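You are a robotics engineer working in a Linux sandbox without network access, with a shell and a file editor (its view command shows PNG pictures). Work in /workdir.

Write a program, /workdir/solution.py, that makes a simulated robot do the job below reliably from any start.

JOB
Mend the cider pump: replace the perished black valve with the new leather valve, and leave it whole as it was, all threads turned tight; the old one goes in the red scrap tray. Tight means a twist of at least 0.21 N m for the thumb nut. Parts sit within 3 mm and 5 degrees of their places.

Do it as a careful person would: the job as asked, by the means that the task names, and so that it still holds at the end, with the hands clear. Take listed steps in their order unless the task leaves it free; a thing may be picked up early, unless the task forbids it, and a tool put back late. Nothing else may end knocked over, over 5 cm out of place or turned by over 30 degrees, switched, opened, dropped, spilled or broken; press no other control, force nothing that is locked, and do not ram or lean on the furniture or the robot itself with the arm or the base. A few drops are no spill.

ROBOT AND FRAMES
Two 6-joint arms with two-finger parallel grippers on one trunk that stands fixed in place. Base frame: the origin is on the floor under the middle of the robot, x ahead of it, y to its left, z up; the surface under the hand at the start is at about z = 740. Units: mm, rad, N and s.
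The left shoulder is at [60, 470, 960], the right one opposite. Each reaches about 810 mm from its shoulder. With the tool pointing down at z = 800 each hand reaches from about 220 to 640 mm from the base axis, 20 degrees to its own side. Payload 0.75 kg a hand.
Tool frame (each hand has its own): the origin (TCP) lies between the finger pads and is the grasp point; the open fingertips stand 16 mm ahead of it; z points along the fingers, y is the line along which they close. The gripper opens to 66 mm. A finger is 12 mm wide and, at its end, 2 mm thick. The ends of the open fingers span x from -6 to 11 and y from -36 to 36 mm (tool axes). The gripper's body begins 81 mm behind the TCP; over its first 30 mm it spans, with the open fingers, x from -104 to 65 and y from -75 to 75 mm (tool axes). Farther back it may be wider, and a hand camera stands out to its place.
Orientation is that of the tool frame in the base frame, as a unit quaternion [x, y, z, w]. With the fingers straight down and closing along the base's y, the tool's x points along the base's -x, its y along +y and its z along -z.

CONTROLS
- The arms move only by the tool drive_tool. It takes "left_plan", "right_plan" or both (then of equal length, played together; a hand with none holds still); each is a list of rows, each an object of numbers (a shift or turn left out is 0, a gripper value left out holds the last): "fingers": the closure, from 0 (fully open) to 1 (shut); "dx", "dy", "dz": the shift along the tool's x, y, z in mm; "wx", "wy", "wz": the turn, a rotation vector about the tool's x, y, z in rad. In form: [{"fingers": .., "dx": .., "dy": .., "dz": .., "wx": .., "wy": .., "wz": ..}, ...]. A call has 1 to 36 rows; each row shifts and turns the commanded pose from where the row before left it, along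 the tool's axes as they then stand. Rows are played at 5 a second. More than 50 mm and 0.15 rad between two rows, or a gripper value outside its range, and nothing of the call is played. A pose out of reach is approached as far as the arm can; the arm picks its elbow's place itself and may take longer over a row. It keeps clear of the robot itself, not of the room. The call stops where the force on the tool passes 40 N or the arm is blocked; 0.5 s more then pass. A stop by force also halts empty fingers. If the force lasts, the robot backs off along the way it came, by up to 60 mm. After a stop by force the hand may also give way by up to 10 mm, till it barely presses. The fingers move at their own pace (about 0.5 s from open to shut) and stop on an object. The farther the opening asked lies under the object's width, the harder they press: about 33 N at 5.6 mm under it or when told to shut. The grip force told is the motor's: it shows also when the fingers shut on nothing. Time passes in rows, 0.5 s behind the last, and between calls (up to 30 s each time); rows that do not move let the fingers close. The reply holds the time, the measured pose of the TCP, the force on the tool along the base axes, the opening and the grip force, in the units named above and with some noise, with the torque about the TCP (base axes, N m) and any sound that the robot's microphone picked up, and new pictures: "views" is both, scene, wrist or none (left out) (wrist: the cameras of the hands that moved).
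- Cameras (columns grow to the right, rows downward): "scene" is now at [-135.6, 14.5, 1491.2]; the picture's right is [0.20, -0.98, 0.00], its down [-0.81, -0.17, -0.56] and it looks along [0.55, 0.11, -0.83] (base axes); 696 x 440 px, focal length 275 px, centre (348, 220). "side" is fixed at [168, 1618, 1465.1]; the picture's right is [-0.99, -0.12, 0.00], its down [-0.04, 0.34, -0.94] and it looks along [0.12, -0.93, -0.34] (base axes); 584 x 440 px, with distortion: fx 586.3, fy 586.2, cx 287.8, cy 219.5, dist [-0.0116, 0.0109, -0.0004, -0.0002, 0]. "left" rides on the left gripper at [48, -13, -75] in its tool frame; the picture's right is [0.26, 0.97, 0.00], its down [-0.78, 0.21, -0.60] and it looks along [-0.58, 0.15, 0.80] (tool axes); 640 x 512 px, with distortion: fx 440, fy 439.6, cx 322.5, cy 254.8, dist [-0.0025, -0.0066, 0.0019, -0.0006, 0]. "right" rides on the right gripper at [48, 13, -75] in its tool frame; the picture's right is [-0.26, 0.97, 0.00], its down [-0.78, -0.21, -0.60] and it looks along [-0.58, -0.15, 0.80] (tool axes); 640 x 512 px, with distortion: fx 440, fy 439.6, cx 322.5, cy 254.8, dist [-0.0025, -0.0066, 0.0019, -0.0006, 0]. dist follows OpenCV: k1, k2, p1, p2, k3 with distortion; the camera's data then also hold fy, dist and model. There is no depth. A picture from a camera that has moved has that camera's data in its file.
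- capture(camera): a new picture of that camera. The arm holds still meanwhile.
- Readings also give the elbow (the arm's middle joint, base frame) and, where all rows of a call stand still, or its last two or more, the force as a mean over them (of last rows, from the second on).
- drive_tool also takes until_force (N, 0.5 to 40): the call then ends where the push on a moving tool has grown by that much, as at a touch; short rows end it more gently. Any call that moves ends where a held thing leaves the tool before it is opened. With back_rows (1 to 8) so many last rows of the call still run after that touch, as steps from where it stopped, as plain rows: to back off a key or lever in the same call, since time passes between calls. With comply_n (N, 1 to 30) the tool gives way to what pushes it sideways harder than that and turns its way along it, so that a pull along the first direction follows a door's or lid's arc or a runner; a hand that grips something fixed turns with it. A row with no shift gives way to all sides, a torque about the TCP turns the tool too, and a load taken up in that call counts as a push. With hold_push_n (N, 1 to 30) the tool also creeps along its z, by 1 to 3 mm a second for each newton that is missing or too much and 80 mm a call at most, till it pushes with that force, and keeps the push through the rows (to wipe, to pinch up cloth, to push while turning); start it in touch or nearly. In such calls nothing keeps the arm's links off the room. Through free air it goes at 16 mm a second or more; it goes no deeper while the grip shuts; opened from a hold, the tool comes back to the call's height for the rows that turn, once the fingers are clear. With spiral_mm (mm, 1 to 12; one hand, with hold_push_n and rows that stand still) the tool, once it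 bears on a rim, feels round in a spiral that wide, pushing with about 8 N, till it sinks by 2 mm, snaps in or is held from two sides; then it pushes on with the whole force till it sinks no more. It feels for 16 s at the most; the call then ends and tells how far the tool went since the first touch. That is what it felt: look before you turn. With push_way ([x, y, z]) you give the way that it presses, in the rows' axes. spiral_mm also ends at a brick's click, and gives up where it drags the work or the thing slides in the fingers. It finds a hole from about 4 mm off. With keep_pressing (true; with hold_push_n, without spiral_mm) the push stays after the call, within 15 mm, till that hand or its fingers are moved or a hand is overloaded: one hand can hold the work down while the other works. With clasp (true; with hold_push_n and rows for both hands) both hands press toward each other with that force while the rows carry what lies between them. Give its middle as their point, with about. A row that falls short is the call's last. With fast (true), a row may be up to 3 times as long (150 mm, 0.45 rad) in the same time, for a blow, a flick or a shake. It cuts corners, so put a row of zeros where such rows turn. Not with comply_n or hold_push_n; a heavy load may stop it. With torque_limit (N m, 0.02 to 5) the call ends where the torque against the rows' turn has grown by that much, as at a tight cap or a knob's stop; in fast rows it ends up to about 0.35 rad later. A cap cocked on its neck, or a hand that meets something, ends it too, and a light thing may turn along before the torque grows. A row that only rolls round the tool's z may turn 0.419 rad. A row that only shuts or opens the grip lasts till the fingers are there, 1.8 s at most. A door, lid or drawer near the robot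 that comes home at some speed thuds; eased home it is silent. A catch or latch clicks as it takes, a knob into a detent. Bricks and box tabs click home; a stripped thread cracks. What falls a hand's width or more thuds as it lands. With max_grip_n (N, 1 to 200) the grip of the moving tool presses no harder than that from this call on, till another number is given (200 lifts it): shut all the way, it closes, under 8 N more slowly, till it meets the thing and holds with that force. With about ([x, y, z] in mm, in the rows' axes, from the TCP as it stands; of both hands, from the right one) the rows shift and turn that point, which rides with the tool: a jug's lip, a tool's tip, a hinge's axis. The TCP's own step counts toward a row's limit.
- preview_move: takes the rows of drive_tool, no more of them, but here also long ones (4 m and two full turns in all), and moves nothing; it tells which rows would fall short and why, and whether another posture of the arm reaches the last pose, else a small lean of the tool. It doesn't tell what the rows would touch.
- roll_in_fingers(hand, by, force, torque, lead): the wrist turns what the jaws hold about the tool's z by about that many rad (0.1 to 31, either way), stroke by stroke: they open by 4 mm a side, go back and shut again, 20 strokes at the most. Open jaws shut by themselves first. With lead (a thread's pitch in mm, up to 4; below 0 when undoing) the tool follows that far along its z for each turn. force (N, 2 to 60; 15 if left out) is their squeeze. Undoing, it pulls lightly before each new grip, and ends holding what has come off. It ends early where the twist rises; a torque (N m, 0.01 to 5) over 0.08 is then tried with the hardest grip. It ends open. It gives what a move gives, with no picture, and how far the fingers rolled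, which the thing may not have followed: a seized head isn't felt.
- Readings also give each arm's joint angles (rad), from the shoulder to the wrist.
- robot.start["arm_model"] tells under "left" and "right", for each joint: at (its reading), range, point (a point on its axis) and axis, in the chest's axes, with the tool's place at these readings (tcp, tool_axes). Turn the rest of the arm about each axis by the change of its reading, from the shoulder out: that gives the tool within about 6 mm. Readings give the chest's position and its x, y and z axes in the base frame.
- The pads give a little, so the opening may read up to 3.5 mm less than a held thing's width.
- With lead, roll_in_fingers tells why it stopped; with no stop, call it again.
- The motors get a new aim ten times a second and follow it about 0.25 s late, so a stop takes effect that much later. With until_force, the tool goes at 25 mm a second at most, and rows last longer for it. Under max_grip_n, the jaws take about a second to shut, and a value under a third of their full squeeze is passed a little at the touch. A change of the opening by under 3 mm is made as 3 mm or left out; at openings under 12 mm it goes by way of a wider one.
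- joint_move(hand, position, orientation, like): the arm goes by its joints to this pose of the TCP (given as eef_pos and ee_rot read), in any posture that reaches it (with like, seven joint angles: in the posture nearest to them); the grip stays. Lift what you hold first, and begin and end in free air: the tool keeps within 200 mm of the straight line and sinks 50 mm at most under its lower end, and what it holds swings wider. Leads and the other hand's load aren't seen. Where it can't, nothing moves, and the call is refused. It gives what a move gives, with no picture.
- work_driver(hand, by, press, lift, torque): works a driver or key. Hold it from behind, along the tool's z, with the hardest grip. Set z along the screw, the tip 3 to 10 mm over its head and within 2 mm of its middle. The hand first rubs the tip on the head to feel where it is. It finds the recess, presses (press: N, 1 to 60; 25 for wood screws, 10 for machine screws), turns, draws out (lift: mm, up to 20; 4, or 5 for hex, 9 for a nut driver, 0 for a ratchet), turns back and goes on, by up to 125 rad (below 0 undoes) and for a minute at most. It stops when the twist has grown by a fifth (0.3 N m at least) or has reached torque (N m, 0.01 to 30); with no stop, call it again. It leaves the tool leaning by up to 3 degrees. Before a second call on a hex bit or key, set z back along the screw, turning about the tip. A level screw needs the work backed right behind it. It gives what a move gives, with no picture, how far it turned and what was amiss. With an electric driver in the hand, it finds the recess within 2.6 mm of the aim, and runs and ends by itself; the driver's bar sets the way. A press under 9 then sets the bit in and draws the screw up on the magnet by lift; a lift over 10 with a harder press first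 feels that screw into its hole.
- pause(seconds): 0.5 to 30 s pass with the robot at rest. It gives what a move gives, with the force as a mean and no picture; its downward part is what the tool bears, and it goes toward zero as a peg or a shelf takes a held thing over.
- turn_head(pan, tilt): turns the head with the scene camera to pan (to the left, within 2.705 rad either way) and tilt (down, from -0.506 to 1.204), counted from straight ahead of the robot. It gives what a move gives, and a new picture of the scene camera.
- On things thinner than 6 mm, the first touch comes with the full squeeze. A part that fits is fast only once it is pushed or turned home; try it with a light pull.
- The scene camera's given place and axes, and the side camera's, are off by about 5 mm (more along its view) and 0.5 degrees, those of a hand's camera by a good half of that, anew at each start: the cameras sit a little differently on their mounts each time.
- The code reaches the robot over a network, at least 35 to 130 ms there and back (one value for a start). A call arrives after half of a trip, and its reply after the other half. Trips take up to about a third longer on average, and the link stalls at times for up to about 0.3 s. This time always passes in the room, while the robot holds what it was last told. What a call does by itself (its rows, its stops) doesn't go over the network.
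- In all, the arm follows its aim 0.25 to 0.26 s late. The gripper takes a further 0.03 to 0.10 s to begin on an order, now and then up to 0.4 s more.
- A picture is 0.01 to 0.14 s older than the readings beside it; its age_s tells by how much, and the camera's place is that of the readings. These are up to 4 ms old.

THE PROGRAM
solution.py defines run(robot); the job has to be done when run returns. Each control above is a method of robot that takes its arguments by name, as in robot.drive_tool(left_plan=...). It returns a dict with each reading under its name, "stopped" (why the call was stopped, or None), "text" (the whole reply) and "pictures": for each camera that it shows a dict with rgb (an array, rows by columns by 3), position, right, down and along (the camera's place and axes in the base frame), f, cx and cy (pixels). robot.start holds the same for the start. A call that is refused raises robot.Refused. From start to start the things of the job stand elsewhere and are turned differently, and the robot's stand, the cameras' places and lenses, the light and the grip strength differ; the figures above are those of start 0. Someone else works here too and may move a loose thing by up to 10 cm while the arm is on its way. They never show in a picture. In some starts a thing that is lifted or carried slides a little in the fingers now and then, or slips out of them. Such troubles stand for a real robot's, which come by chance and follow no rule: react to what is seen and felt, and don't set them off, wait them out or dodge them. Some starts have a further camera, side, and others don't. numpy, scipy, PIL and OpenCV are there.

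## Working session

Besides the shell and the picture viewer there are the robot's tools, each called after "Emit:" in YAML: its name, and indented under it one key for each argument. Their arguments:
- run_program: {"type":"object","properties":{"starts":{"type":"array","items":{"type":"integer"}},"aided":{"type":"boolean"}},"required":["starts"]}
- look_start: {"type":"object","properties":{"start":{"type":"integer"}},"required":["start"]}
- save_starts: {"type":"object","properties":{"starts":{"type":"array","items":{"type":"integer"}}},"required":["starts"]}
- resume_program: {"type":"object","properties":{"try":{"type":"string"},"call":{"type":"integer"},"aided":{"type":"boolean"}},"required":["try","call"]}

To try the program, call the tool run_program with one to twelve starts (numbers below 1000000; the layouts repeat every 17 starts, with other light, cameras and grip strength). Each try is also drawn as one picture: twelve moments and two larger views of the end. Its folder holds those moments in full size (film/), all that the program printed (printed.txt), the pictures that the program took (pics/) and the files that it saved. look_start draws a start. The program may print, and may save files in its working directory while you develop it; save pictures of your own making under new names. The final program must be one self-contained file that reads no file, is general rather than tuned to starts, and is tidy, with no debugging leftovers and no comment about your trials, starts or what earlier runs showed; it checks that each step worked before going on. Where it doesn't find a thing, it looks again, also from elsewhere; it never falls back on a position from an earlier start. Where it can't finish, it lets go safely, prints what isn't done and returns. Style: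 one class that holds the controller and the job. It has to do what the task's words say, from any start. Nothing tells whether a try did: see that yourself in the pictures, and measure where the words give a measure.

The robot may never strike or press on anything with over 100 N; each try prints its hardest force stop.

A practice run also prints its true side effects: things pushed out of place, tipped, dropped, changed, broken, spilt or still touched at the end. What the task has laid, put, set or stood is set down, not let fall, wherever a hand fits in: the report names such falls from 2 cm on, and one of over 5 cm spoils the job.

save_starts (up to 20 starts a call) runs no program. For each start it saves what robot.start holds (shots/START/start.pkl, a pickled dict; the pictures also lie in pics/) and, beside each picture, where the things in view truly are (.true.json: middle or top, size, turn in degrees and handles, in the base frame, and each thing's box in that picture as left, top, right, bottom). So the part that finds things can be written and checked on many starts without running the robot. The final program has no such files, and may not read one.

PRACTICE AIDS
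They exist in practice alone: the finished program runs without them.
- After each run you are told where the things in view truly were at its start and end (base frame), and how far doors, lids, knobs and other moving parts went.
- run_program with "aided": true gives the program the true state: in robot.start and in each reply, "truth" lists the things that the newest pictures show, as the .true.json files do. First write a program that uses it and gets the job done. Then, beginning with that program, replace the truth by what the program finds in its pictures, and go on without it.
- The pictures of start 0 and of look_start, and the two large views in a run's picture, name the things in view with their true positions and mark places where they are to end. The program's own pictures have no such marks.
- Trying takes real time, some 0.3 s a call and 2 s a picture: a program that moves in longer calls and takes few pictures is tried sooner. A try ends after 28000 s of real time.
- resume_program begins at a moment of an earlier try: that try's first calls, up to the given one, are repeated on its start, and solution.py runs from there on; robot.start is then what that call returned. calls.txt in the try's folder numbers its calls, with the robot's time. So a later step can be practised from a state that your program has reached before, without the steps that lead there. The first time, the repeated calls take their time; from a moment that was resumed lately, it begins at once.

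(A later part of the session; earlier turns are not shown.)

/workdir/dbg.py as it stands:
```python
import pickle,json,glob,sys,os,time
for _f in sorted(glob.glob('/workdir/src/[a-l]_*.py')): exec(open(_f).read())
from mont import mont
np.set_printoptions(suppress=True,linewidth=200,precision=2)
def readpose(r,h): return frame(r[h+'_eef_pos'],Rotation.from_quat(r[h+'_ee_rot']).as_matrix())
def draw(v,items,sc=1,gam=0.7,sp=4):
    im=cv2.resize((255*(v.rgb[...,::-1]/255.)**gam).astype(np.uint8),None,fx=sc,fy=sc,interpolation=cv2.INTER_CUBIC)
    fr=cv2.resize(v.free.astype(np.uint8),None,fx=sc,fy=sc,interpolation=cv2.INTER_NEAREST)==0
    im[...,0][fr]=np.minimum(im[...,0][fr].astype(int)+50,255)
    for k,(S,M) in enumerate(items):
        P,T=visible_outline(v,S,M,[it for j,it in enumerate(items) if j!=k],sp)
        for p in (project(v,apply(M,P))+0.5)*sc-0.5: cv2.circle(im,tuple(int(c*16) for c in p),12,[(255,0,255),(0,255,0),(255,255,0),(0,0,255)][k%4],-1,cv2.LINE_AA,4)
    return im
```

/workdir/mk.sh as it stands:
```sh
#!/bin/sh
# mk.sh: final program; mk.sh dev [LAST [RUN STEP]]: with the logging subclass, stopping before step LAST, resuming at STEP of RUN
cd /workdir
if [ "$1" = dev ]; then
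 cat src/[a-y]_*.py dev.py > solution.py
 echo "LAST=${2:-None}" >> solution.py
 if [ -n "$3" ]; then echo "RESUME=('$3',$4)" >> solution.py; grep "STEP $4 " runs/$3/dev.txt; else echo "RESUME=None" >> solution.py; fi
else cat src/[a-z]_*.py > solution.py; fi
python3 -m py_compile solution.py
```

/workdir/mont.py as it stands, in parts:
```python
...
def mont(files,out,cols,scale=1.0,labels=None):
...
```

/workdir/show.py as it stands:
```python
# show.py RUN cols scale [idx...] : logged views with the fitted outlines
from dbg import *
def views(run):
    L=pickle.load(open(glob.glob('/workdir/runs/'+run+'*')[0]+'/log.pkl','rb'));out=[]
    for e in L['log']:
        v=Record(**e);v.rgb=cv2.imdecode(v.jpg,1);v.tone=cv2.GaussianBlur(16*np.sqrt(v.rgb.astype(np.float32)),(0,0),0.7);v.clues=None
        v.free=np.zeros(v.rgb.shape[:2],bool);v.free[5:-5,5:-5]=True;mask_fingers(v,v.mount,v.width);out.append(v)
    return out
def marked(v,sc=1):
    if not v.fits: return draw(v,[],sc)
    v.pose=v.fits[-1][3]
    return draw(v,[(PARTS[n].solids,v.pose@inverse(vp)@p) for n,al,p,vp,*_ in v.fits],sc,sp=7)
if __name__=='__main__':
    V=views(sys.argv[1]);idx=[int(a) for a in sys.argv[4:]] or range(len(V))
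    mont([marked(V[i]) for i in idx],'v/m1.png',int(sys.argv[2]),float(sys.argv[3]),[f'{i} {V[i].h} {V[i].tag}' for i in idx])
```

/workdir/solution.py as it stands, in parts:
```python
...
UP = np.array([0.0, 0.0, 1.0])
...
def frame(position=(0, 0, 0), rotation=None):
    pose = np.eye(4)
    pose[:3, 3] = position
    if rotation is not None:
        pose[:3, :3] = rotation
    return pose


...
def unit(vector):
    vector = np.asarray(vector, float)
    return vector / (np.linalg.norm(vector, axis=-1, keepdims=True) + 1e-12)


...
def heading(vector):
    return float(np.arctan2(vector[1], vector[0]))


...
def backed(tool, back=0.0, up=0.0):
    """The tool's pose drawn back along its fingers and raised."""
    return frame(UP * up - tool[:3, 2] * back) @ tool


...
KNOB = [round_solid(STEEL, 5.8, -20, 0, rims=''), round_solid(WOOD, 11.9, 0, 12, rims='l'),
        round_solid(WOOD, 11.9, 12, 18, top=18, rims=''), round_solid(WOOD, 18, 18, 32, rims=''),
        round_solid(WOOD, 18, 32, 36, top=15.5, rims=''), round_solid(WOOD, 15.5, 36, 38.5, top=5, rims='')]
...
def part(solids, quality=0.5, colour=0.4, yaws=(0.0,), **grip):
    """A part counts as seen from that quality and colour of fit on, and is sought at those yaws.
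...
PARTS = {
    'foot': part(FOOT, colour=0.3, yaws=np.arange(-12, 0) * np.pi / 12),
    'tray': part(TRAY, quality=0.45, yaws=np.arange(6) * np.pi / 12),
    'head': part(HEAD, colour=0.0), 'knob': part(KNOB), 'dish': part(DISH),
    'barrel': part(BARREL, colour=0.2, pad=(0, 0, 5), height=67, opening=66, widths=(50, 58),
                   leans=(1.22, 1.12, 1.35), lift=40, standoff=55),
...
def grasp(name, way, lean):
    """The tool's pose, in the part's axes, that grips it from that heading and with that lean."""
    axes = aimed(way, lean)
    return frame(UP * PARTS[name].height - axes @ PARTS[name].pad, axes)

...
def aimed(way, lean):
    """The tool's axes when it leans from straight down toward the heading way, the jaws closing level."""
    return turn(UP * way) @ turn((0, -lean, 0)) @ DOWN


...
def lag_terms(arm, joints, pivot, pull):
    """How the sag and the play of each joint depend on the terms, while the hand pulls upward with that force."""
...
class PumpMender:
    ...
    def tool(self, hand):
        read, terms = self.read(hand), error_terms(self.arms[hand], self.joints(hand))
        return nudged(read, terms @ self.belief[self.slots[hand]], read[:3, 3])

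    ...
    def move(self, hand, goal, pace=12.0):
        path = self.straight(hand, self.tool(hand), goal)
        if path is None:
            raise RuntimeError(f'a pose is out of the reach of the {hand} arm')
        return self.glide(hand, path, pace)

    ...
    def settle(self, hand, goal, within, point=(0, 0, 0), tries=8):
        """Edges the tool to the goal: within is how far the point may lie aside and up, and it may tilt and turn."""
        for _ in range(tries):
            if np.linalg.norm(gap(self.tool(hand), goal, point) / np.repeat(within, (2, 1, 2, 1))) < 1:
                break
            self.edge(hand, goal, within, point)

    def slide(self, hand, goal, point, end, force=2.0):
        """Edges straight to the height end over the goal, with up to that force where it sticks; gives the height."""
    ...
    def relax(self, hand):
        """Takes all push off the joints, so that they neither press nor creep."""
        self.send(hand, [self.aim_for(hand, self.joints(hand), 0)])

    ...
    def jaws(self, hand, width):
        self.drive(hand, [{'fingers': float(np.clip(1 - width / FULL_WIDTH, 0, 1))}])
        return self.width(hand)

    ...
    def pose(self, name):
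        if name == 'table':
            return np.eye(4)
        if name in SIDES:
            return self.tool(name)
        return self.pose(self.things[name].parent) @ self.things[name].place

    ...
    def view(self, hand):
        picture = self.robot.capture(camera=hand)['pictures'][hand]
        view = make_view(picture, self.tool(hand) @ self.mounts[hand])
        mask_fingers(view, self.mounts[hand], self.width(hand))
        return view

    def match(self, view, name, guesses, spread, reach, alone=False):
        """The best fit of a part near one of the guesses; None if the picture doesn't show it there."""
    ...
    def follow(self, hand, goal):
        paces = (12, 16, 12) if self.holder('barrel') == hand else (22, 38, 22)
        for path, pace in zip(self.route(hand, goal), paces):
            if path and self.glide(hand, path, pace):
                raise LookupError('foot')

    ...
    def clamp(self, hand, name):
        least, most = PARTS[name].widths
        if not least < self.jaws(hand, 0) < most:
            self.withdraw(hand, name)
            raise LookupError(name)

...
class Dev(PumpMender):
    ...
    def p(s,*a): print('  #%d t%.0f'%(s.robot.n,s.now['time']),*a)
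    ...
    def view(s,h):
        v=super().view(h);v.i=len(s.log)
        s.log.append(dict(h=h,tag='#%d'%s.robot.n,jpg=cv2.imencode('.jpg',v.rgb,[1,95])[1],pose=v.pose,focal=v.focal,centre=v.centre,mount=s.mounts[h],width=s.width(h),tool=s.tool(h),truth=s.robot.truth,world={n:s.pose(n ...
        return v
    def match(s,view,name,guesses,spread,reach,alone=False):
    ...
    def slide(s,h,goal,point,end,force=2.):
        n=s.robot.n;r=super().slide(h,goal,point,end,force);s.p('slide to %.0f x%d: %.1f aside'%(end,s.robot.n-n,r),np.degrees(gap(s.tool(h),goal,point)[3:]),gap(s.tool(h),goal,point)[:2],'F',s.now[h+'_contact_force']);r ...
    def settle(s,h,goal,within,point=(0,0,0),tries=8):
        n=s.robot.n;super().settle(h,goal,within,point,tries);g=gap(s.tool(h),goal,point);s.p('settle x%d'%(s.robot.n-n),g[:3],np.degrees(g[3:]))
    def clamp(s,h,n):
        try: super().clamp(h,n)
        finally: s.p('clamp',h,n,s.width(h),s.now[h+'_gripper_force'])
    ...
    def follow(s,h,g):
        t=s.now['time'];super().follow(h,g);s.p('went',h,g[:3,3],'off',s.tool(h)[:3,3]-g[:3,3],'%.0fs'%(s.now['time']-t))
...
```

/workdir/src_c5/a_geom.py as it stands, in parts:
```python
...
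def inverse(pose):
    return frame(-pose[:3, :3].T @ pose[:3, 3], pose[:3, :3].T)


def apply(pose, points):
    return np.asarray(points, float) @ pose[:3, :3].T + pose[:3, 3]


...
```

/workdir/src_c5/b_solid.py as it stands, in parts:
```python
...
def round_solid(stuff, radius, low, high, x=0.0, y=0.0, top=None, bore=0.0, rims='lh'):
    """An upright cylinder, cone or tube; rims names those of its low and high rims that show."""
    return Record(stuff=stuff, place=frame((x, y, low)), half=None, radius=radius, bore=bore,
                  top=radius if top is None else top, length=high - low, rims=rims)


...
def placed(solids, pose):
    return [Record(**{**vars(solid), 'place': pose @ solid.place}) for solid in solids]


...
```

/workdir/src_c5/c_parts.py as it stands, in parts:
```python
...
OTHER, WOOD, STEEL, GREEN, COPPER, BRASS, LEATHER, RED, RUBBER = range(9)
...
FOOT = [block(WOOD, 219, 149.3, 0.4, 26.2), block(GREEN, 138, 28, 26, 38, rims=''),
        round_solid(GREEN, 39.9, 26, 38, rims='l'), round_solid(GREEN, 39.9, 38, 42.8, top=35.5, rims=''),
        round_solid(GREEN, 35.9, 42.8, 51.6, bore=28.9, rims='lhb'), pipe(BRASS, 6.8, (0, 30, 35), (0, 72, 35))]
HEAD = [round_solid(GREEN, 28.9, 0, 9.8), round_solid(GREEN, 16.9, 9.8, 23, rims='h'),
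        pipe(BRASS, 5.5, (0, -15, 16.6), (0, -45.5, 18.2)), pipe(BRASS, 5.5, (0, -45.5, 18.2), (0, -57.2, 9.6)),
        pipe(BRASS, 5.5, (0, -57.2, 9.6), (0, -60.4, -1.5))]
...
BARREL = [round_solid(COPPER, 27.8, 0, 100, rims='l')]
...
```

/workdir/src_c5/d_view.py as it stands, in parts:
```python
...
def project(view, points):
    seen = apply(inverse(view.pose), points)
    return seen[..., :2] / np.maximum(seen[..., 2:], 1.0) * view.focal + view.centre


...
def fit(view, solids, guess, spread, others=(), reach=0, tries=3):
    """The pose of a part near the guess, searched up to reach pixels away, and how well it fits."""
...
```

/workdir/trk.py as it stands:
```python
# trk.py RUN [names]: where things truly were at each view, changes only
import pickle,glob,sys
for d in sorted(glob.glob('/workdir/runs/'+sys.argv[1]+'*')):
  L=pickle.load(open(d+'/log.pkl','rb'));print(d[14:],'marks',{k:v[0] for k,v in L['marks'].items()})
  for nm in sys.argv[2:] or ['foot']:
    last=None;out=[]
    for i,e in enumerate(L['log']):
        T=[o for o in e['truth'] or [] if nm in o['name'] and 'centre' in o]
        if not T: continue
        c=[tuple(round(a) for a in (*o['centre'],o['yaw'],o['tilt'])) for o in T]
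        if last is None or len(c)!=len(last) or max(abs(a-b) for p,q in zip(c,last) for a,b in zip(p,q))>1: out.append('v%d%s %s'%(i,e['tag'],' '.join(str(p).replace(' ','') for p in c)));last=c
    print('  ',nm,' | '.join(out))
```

```bash
cd /workdir; rm -rf src_c7; cp -r src src_c7; cat > x3.py <<'E'
PARTS['knob']=part(KNOB,pad=(0,0,5),height=25,opening=56,widths=(30,40),leans=(1.0,),lift=95,standoff=45)
LOAD=[0.]
def lag_slopes(self, hand, joints, ways, pull=0.0):
    sag, play = lag_terms(self.arms[hand], joints, self.motors[hand].pivot, (LOAD[0]*(hand=='left') + pull)/3.05)
    return sag + np.reshape(ways, (-1, 1)) * play
Dev.lag_slopes=lag_slopes
def post(s,h,target,way,lean,d):
    mount=s.mounts[h];axes=aimed(way,lean)
    s.follow(h,frame(target - axes @ (mount[:3, :3] @ unit((0, -0.08, 1)) * d + mount[:3, 3]), axes))
def weigh(s,h):
    T=s.tool(h);F=[]
    for u in (14,2,14,2):
        s.move(h,backed(T,up=u),pace=5);F.append(s.now[h+'_contact_force'][2])
    s.p('weigh',F,np.mean(F))
def exp(s):
    h='left';o='right';foot=s.pose('foot')[:3,3]
    s.jaws(o,66);post(s,o,foot+UP*150,1.0,.35,310);s.view(o)
    rad=heading(foot-s.arms[h].shoulder)
    hold=frame(s.pose('knob')[:3,3])@grasp('knob',rad-.5,1.0)
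    s.jaws(h,56);s.follow(h,backed(hold,45));weigh(s,h)
    for b in (45,25):
        s.move(h,backed(hold,b));v=s.view(h);seen=s.match(v,'knob',[s.pose('knob')],(5,5,.01,.001),30,alone=True)
        if seen: hold=frame(seen.pose[:3,3])@grasp('knob',rad-.5,1.0)
    s.move(h,backed(hold,2),pace=9);s.settle(h,hold,(1.2,1.6,.03,.03),(0,0,5));s.relax(h);s.clamp(h,'knob');s.view(h)
    T=s.tool(h);LOAD[0]=2
    s.move(h,backed(T,up=30),pace=7);weigh(s,h);s.view(o);s.move(h,backed(T,up=52),pace=7);s.view(o)
    LOAD[0]=5
    for u in (70,85,105):
        s.slide(h,T,(0,0,0),u,3.);s.view(o)
    s.view(h);weigh(s,h);s.view(o)
    post(s,o,foot+UP*150,.3,.35,300);s.view(o)
    post(s,o,foot+UP*150,1.5,.6,260);s.view(o)
    s.p('DONE')
Dev.mend=exp
E
sh mk.sh dev None 030_start0 3; cat x3.py >> solution.py; python3 -m py_compile solution.py
```

```text
  #338 t560 === STEP 3 barrel
```

Emit:
resume_program:
  try: "030_start0"
  call: 338
  aided: true

```text
start 0: the program ran to its end; ended at 629 s after 58 calls; force stops 0; side effects: cp grip is still touched; picture: runs/038_start0/film.png
truly, at the start (base frame, mm): cider pump foot middle [391.0, 52.0, 822.0], turned -109.0 degrees; new leather valve middle [450.0, 390.0, 753.0], turned -90.0 degrees; copper barrel middle [391.0, 52.0, 836.0], turned -109.0 degrees; pump plunger middle [391.0, 52.0, 875.0], turned -109.0 degrees; pump head middle [374.0, 58.0, 899.0], turned -109.0 degrees; thumb nut middle [410.0, 107.0, 905.0], turned -109.0 degrees; thumb nut middle [372.0, -3.0, 905.0], turned -109.0 degrees; plunger grip middle [391.0, 52.0, 946.0], turned -109.0 degrees; red scrap tray top [457.0, -178.0, 744.0], turned -85.0 degrees; red scrap tray middle [457.0, -178.0, 752.0], turned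 -85.0 degrees
truly, at the end (base frame, mm): cider pump foot middle [389.0, 64.0, 822.0], turned -106.0 degrees; new leather valve middle [450.0, 390.0, 753.0], turned -90.0 degrees; copper barrel middle [390.0, 64.0, 836.0], turned -107.0 degrees; pump plunger middle [388.0, 63.0, 978.0], turned -107.0 degrees; pump head middle [371.0, 68.0, 955.0], turned -107.0 degrees; thumb nut middle [443.0, 243.0, 749.0], turned 34.0 degrees; thumb nut middle [377.0, 236.0, 749.0], turned 111.0 degrees; plunger grip middle [388.0, 64.0, 1048.0], turned -107.0 degrees; red scrap tray top [457.0, -178.0, 744.0], turned -85.0 degrees; red scrap tray middle [457.0, -178.0, 752.0], turned -85.0 degrees; pump leaflet middle [680.0, 28.0, 873.0], turned -85.0 degrees
t629  | steps done: 0
```

```bash
cd /workdir; cat runs/038*/dev.txt; python3 trk.py 038 plunger head; cat > t31.py <<'E'
from show import *
V=views(sys.argv[1])
idx=list(map(int,sys.argv[4:]))
mont([draw(V[i],[],1,0.7)[::-1,::-1].copy() for i in idx],'v/m1.png',int(sys.argv[2]),float(sys.argv[3]),[str(i) for i in idx])
E
python3 t31.py 038 3 0.8 1 3 5 6 7 9 10 11 12
```

```text
  #340 t565 went right [ 282.8  -60.6 1027.2] off [ 0.9 -1.   8.2] 3s
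  #343 t571 went left [386.3 104.1 978. ] off [ 0.7 -0.9  9.2] 4s
  #347 t577 weigh [-3.3, 3.5, -4.8, 2.5] -0.5249999999999999
  #349 t578 v1 knob ok q0.84 c1.00 n101 d [0.5 3.2 1. ] tilt 0.1 err [  12.5 -168.7  187. ] true [377.0, 236.0, 749.0] yaw 111 tilt 0
  #351 t580 v2 knob ok q0.92 c1.00 n115 d [0.1 3.  1.1] tilt 0.1 err [  12.1 -169.1  187.1] true [377.0, 236.0, 749.0] yaw 111 tilt 0
  #355 t585 settle x3 [ 0.4  0.3 -0.6] [0.5 0.  0.1]
  #357 t588 clamp left knob 34.0 32.7
  #363 t596 weigh [-7.0, -0.2, -6.6, -0.5] -3.575
  #374 t606 slide to 70 x8: 70.6 aside [0.9 0.1 0.1] [-0.5  0.2] F [2.2, -2.1, -10.7]
  #380 t612 slide to 85 x5: 86.6 aside [1.  0.1 0.6] [0.3 0.5] F [-3.2, 1.1, -7.9]
  #385 t616 slide to 105 x4: 104.7 aside [1.  0.4 0.5] [-0.2  0.6] F [-2.2, 1.2, -8.2]
  #391 t623 weigh [-10.4, -2.0, -10.5, -2.5] -6.35
  #393 t626 went right [ 237.3   41.1 1021. ] off [-1.5 -0.1  0.2] 3s
  #395 t629 went right [363.4 -83.1 961.9] off [-0.9  0.6 -1.7] 4s
  #396 t629 DONE
038_start0 marks {0: 0, 1: 20, 2: 166}
   plunger v0#341 (390,64,875,-107,0) (390,64,946,-107,0) | v4#364 (390,64,907,-107,0) (389,64,978,-107,0) | v5#366 (389,64,922,-107,0) (389,64,993,-107,0) | v6#375 (389,63,946,-107,1) (389,64,1016,-107,1) | v7#381 (388,62,962,-108,1) (388,64,1032,-108,1) | v8#386 (389,62,980,-107,1) (388,64,1050,-107,1) | v12#396 (388,63,978,-107,1) (388,64,1048,-107,1)
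   head v0#341 (372,69,899,-106,0) | v6#375 (372,68,922,-107,1) | v7#381 (371,67,938,-107,1) | v8#386 (372,67,956,-107,1)
```

View /workdir/v/m1.png

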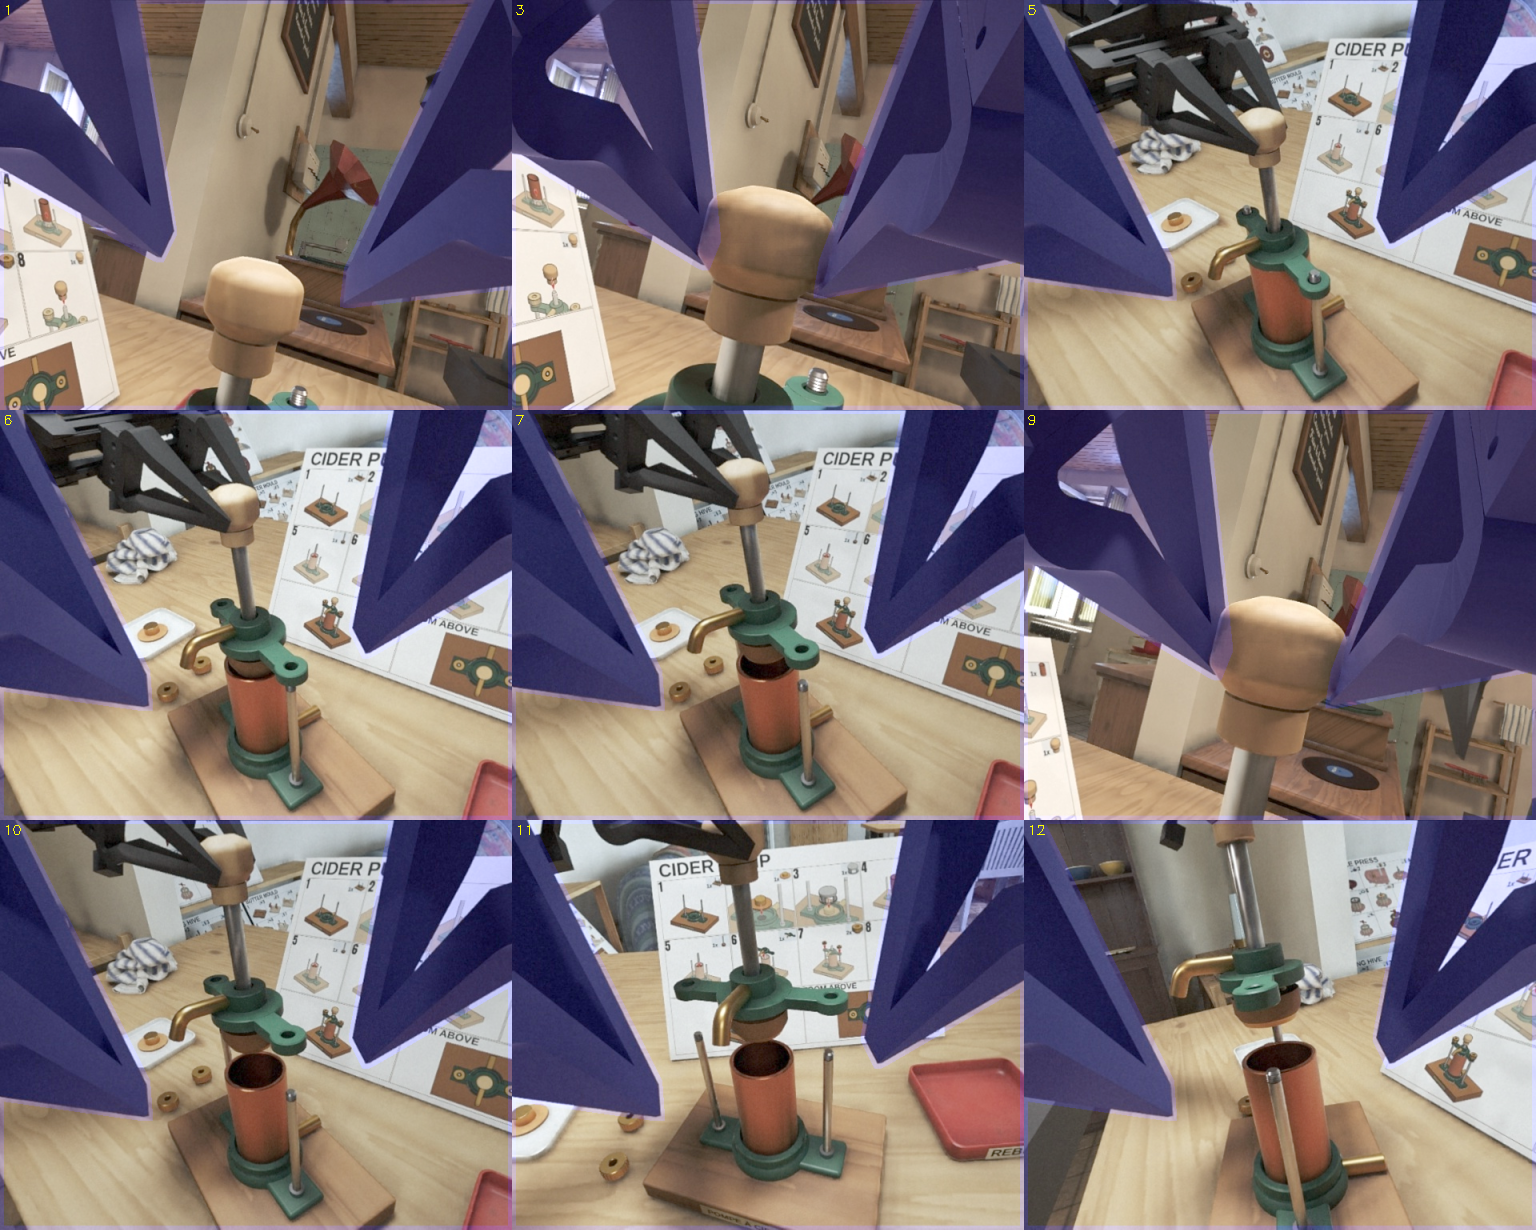

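```bash
cd /workdir; cat > t33.py <<'E'
from show import *
V=views('038')
PL=[round_solid(LEATHER,21.5,0,4,top=23.5,rims='l'),round_solid(LEATHER,23.5,4,18,rims='h'),round_solid(STEEL,10,18,26,rims=''),round_solid(STEEL,5.8,26,113,rims='')]+placed(KNOB[1:],frame((0,0,113)))
BA=[round_solid(COPPER,27.8,0,100,bore=25,rims='lhb')]
ims=[]
for i in (11,12,10):
    v=V[i];F=v.world['foot'];r=fit(v,FOOT,F,np.repeat((25,25,.1,.1),(2,1,2,1)),[(BARREL,F@frame((0,0,46)))],21);print(r.quality,r.count)
    v.pose=F@inverse(r.pose)@v.pose
    H=fit(v,HEAD,F@frame((0,0,202)),np.repeat((5,5,.03,.05),(2,1,2,1)),[],21);print(H.quality,inverse(F)@H.pose)
    B=fit(v,BA,F@frame((0,0,46)),np.repeat((1,.3,.01,.001),(2,1,2,1)),[(FOOT,F)],21);print(B.quality,(inverse(F)@B.pose)[:3,3])
    c=project(v,apply(F,(0,0,180))).astype(int)
    for items in ([],[(HEAD,H.pose),(PL,H.pose@frame((0,0,-26))),(BA,B.pose)]):
        im=draw(v,items,4,0.55,sp=3)
        ims.append(im[4*(c[1]-80):4*(c[1]+80),4*(c[0]-80):4*(c[0]+80)][::-1,::-1].copy())
mont(ims[::2]+ims[1::2],'v/m1.png',3,0.85,['']*6)
E
python3 t33.py
```

```text
0.884529709815979 424
0.8003120422363281 [[  1.     0.01  -0.02   0.68]
 [ -0.01   1.     0.01   1.78]
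 [  0.02  -0.01   1.   202.13]
 [  0.     0.     0.     1.  ]]
0.851915180683136 [ 0.52 -0.01 45.89]
0.8055645227432251 301
0.7881124019622803 [[  1.     0.    -0.01   0.49]
 [ -0.     1.    -0.01  -0.35]
 [  0.01   0.01   1.   203.11]
 [  0.     0.     0.     1.  ]]
0.8664889335632324 [ 0.26  0.71 45.97]
0.8324527740478516 345
0.8026896119117737 [[  1.     0.01  -0.02  -0.27]
 [ -0.01   1.     0.     0.84]
 [  0.02  -0.     1.   205.44]
 [  0.     0.     0.     1.  ]]
0.8642916083335876 [ 0.28  0.42 45.95]
```

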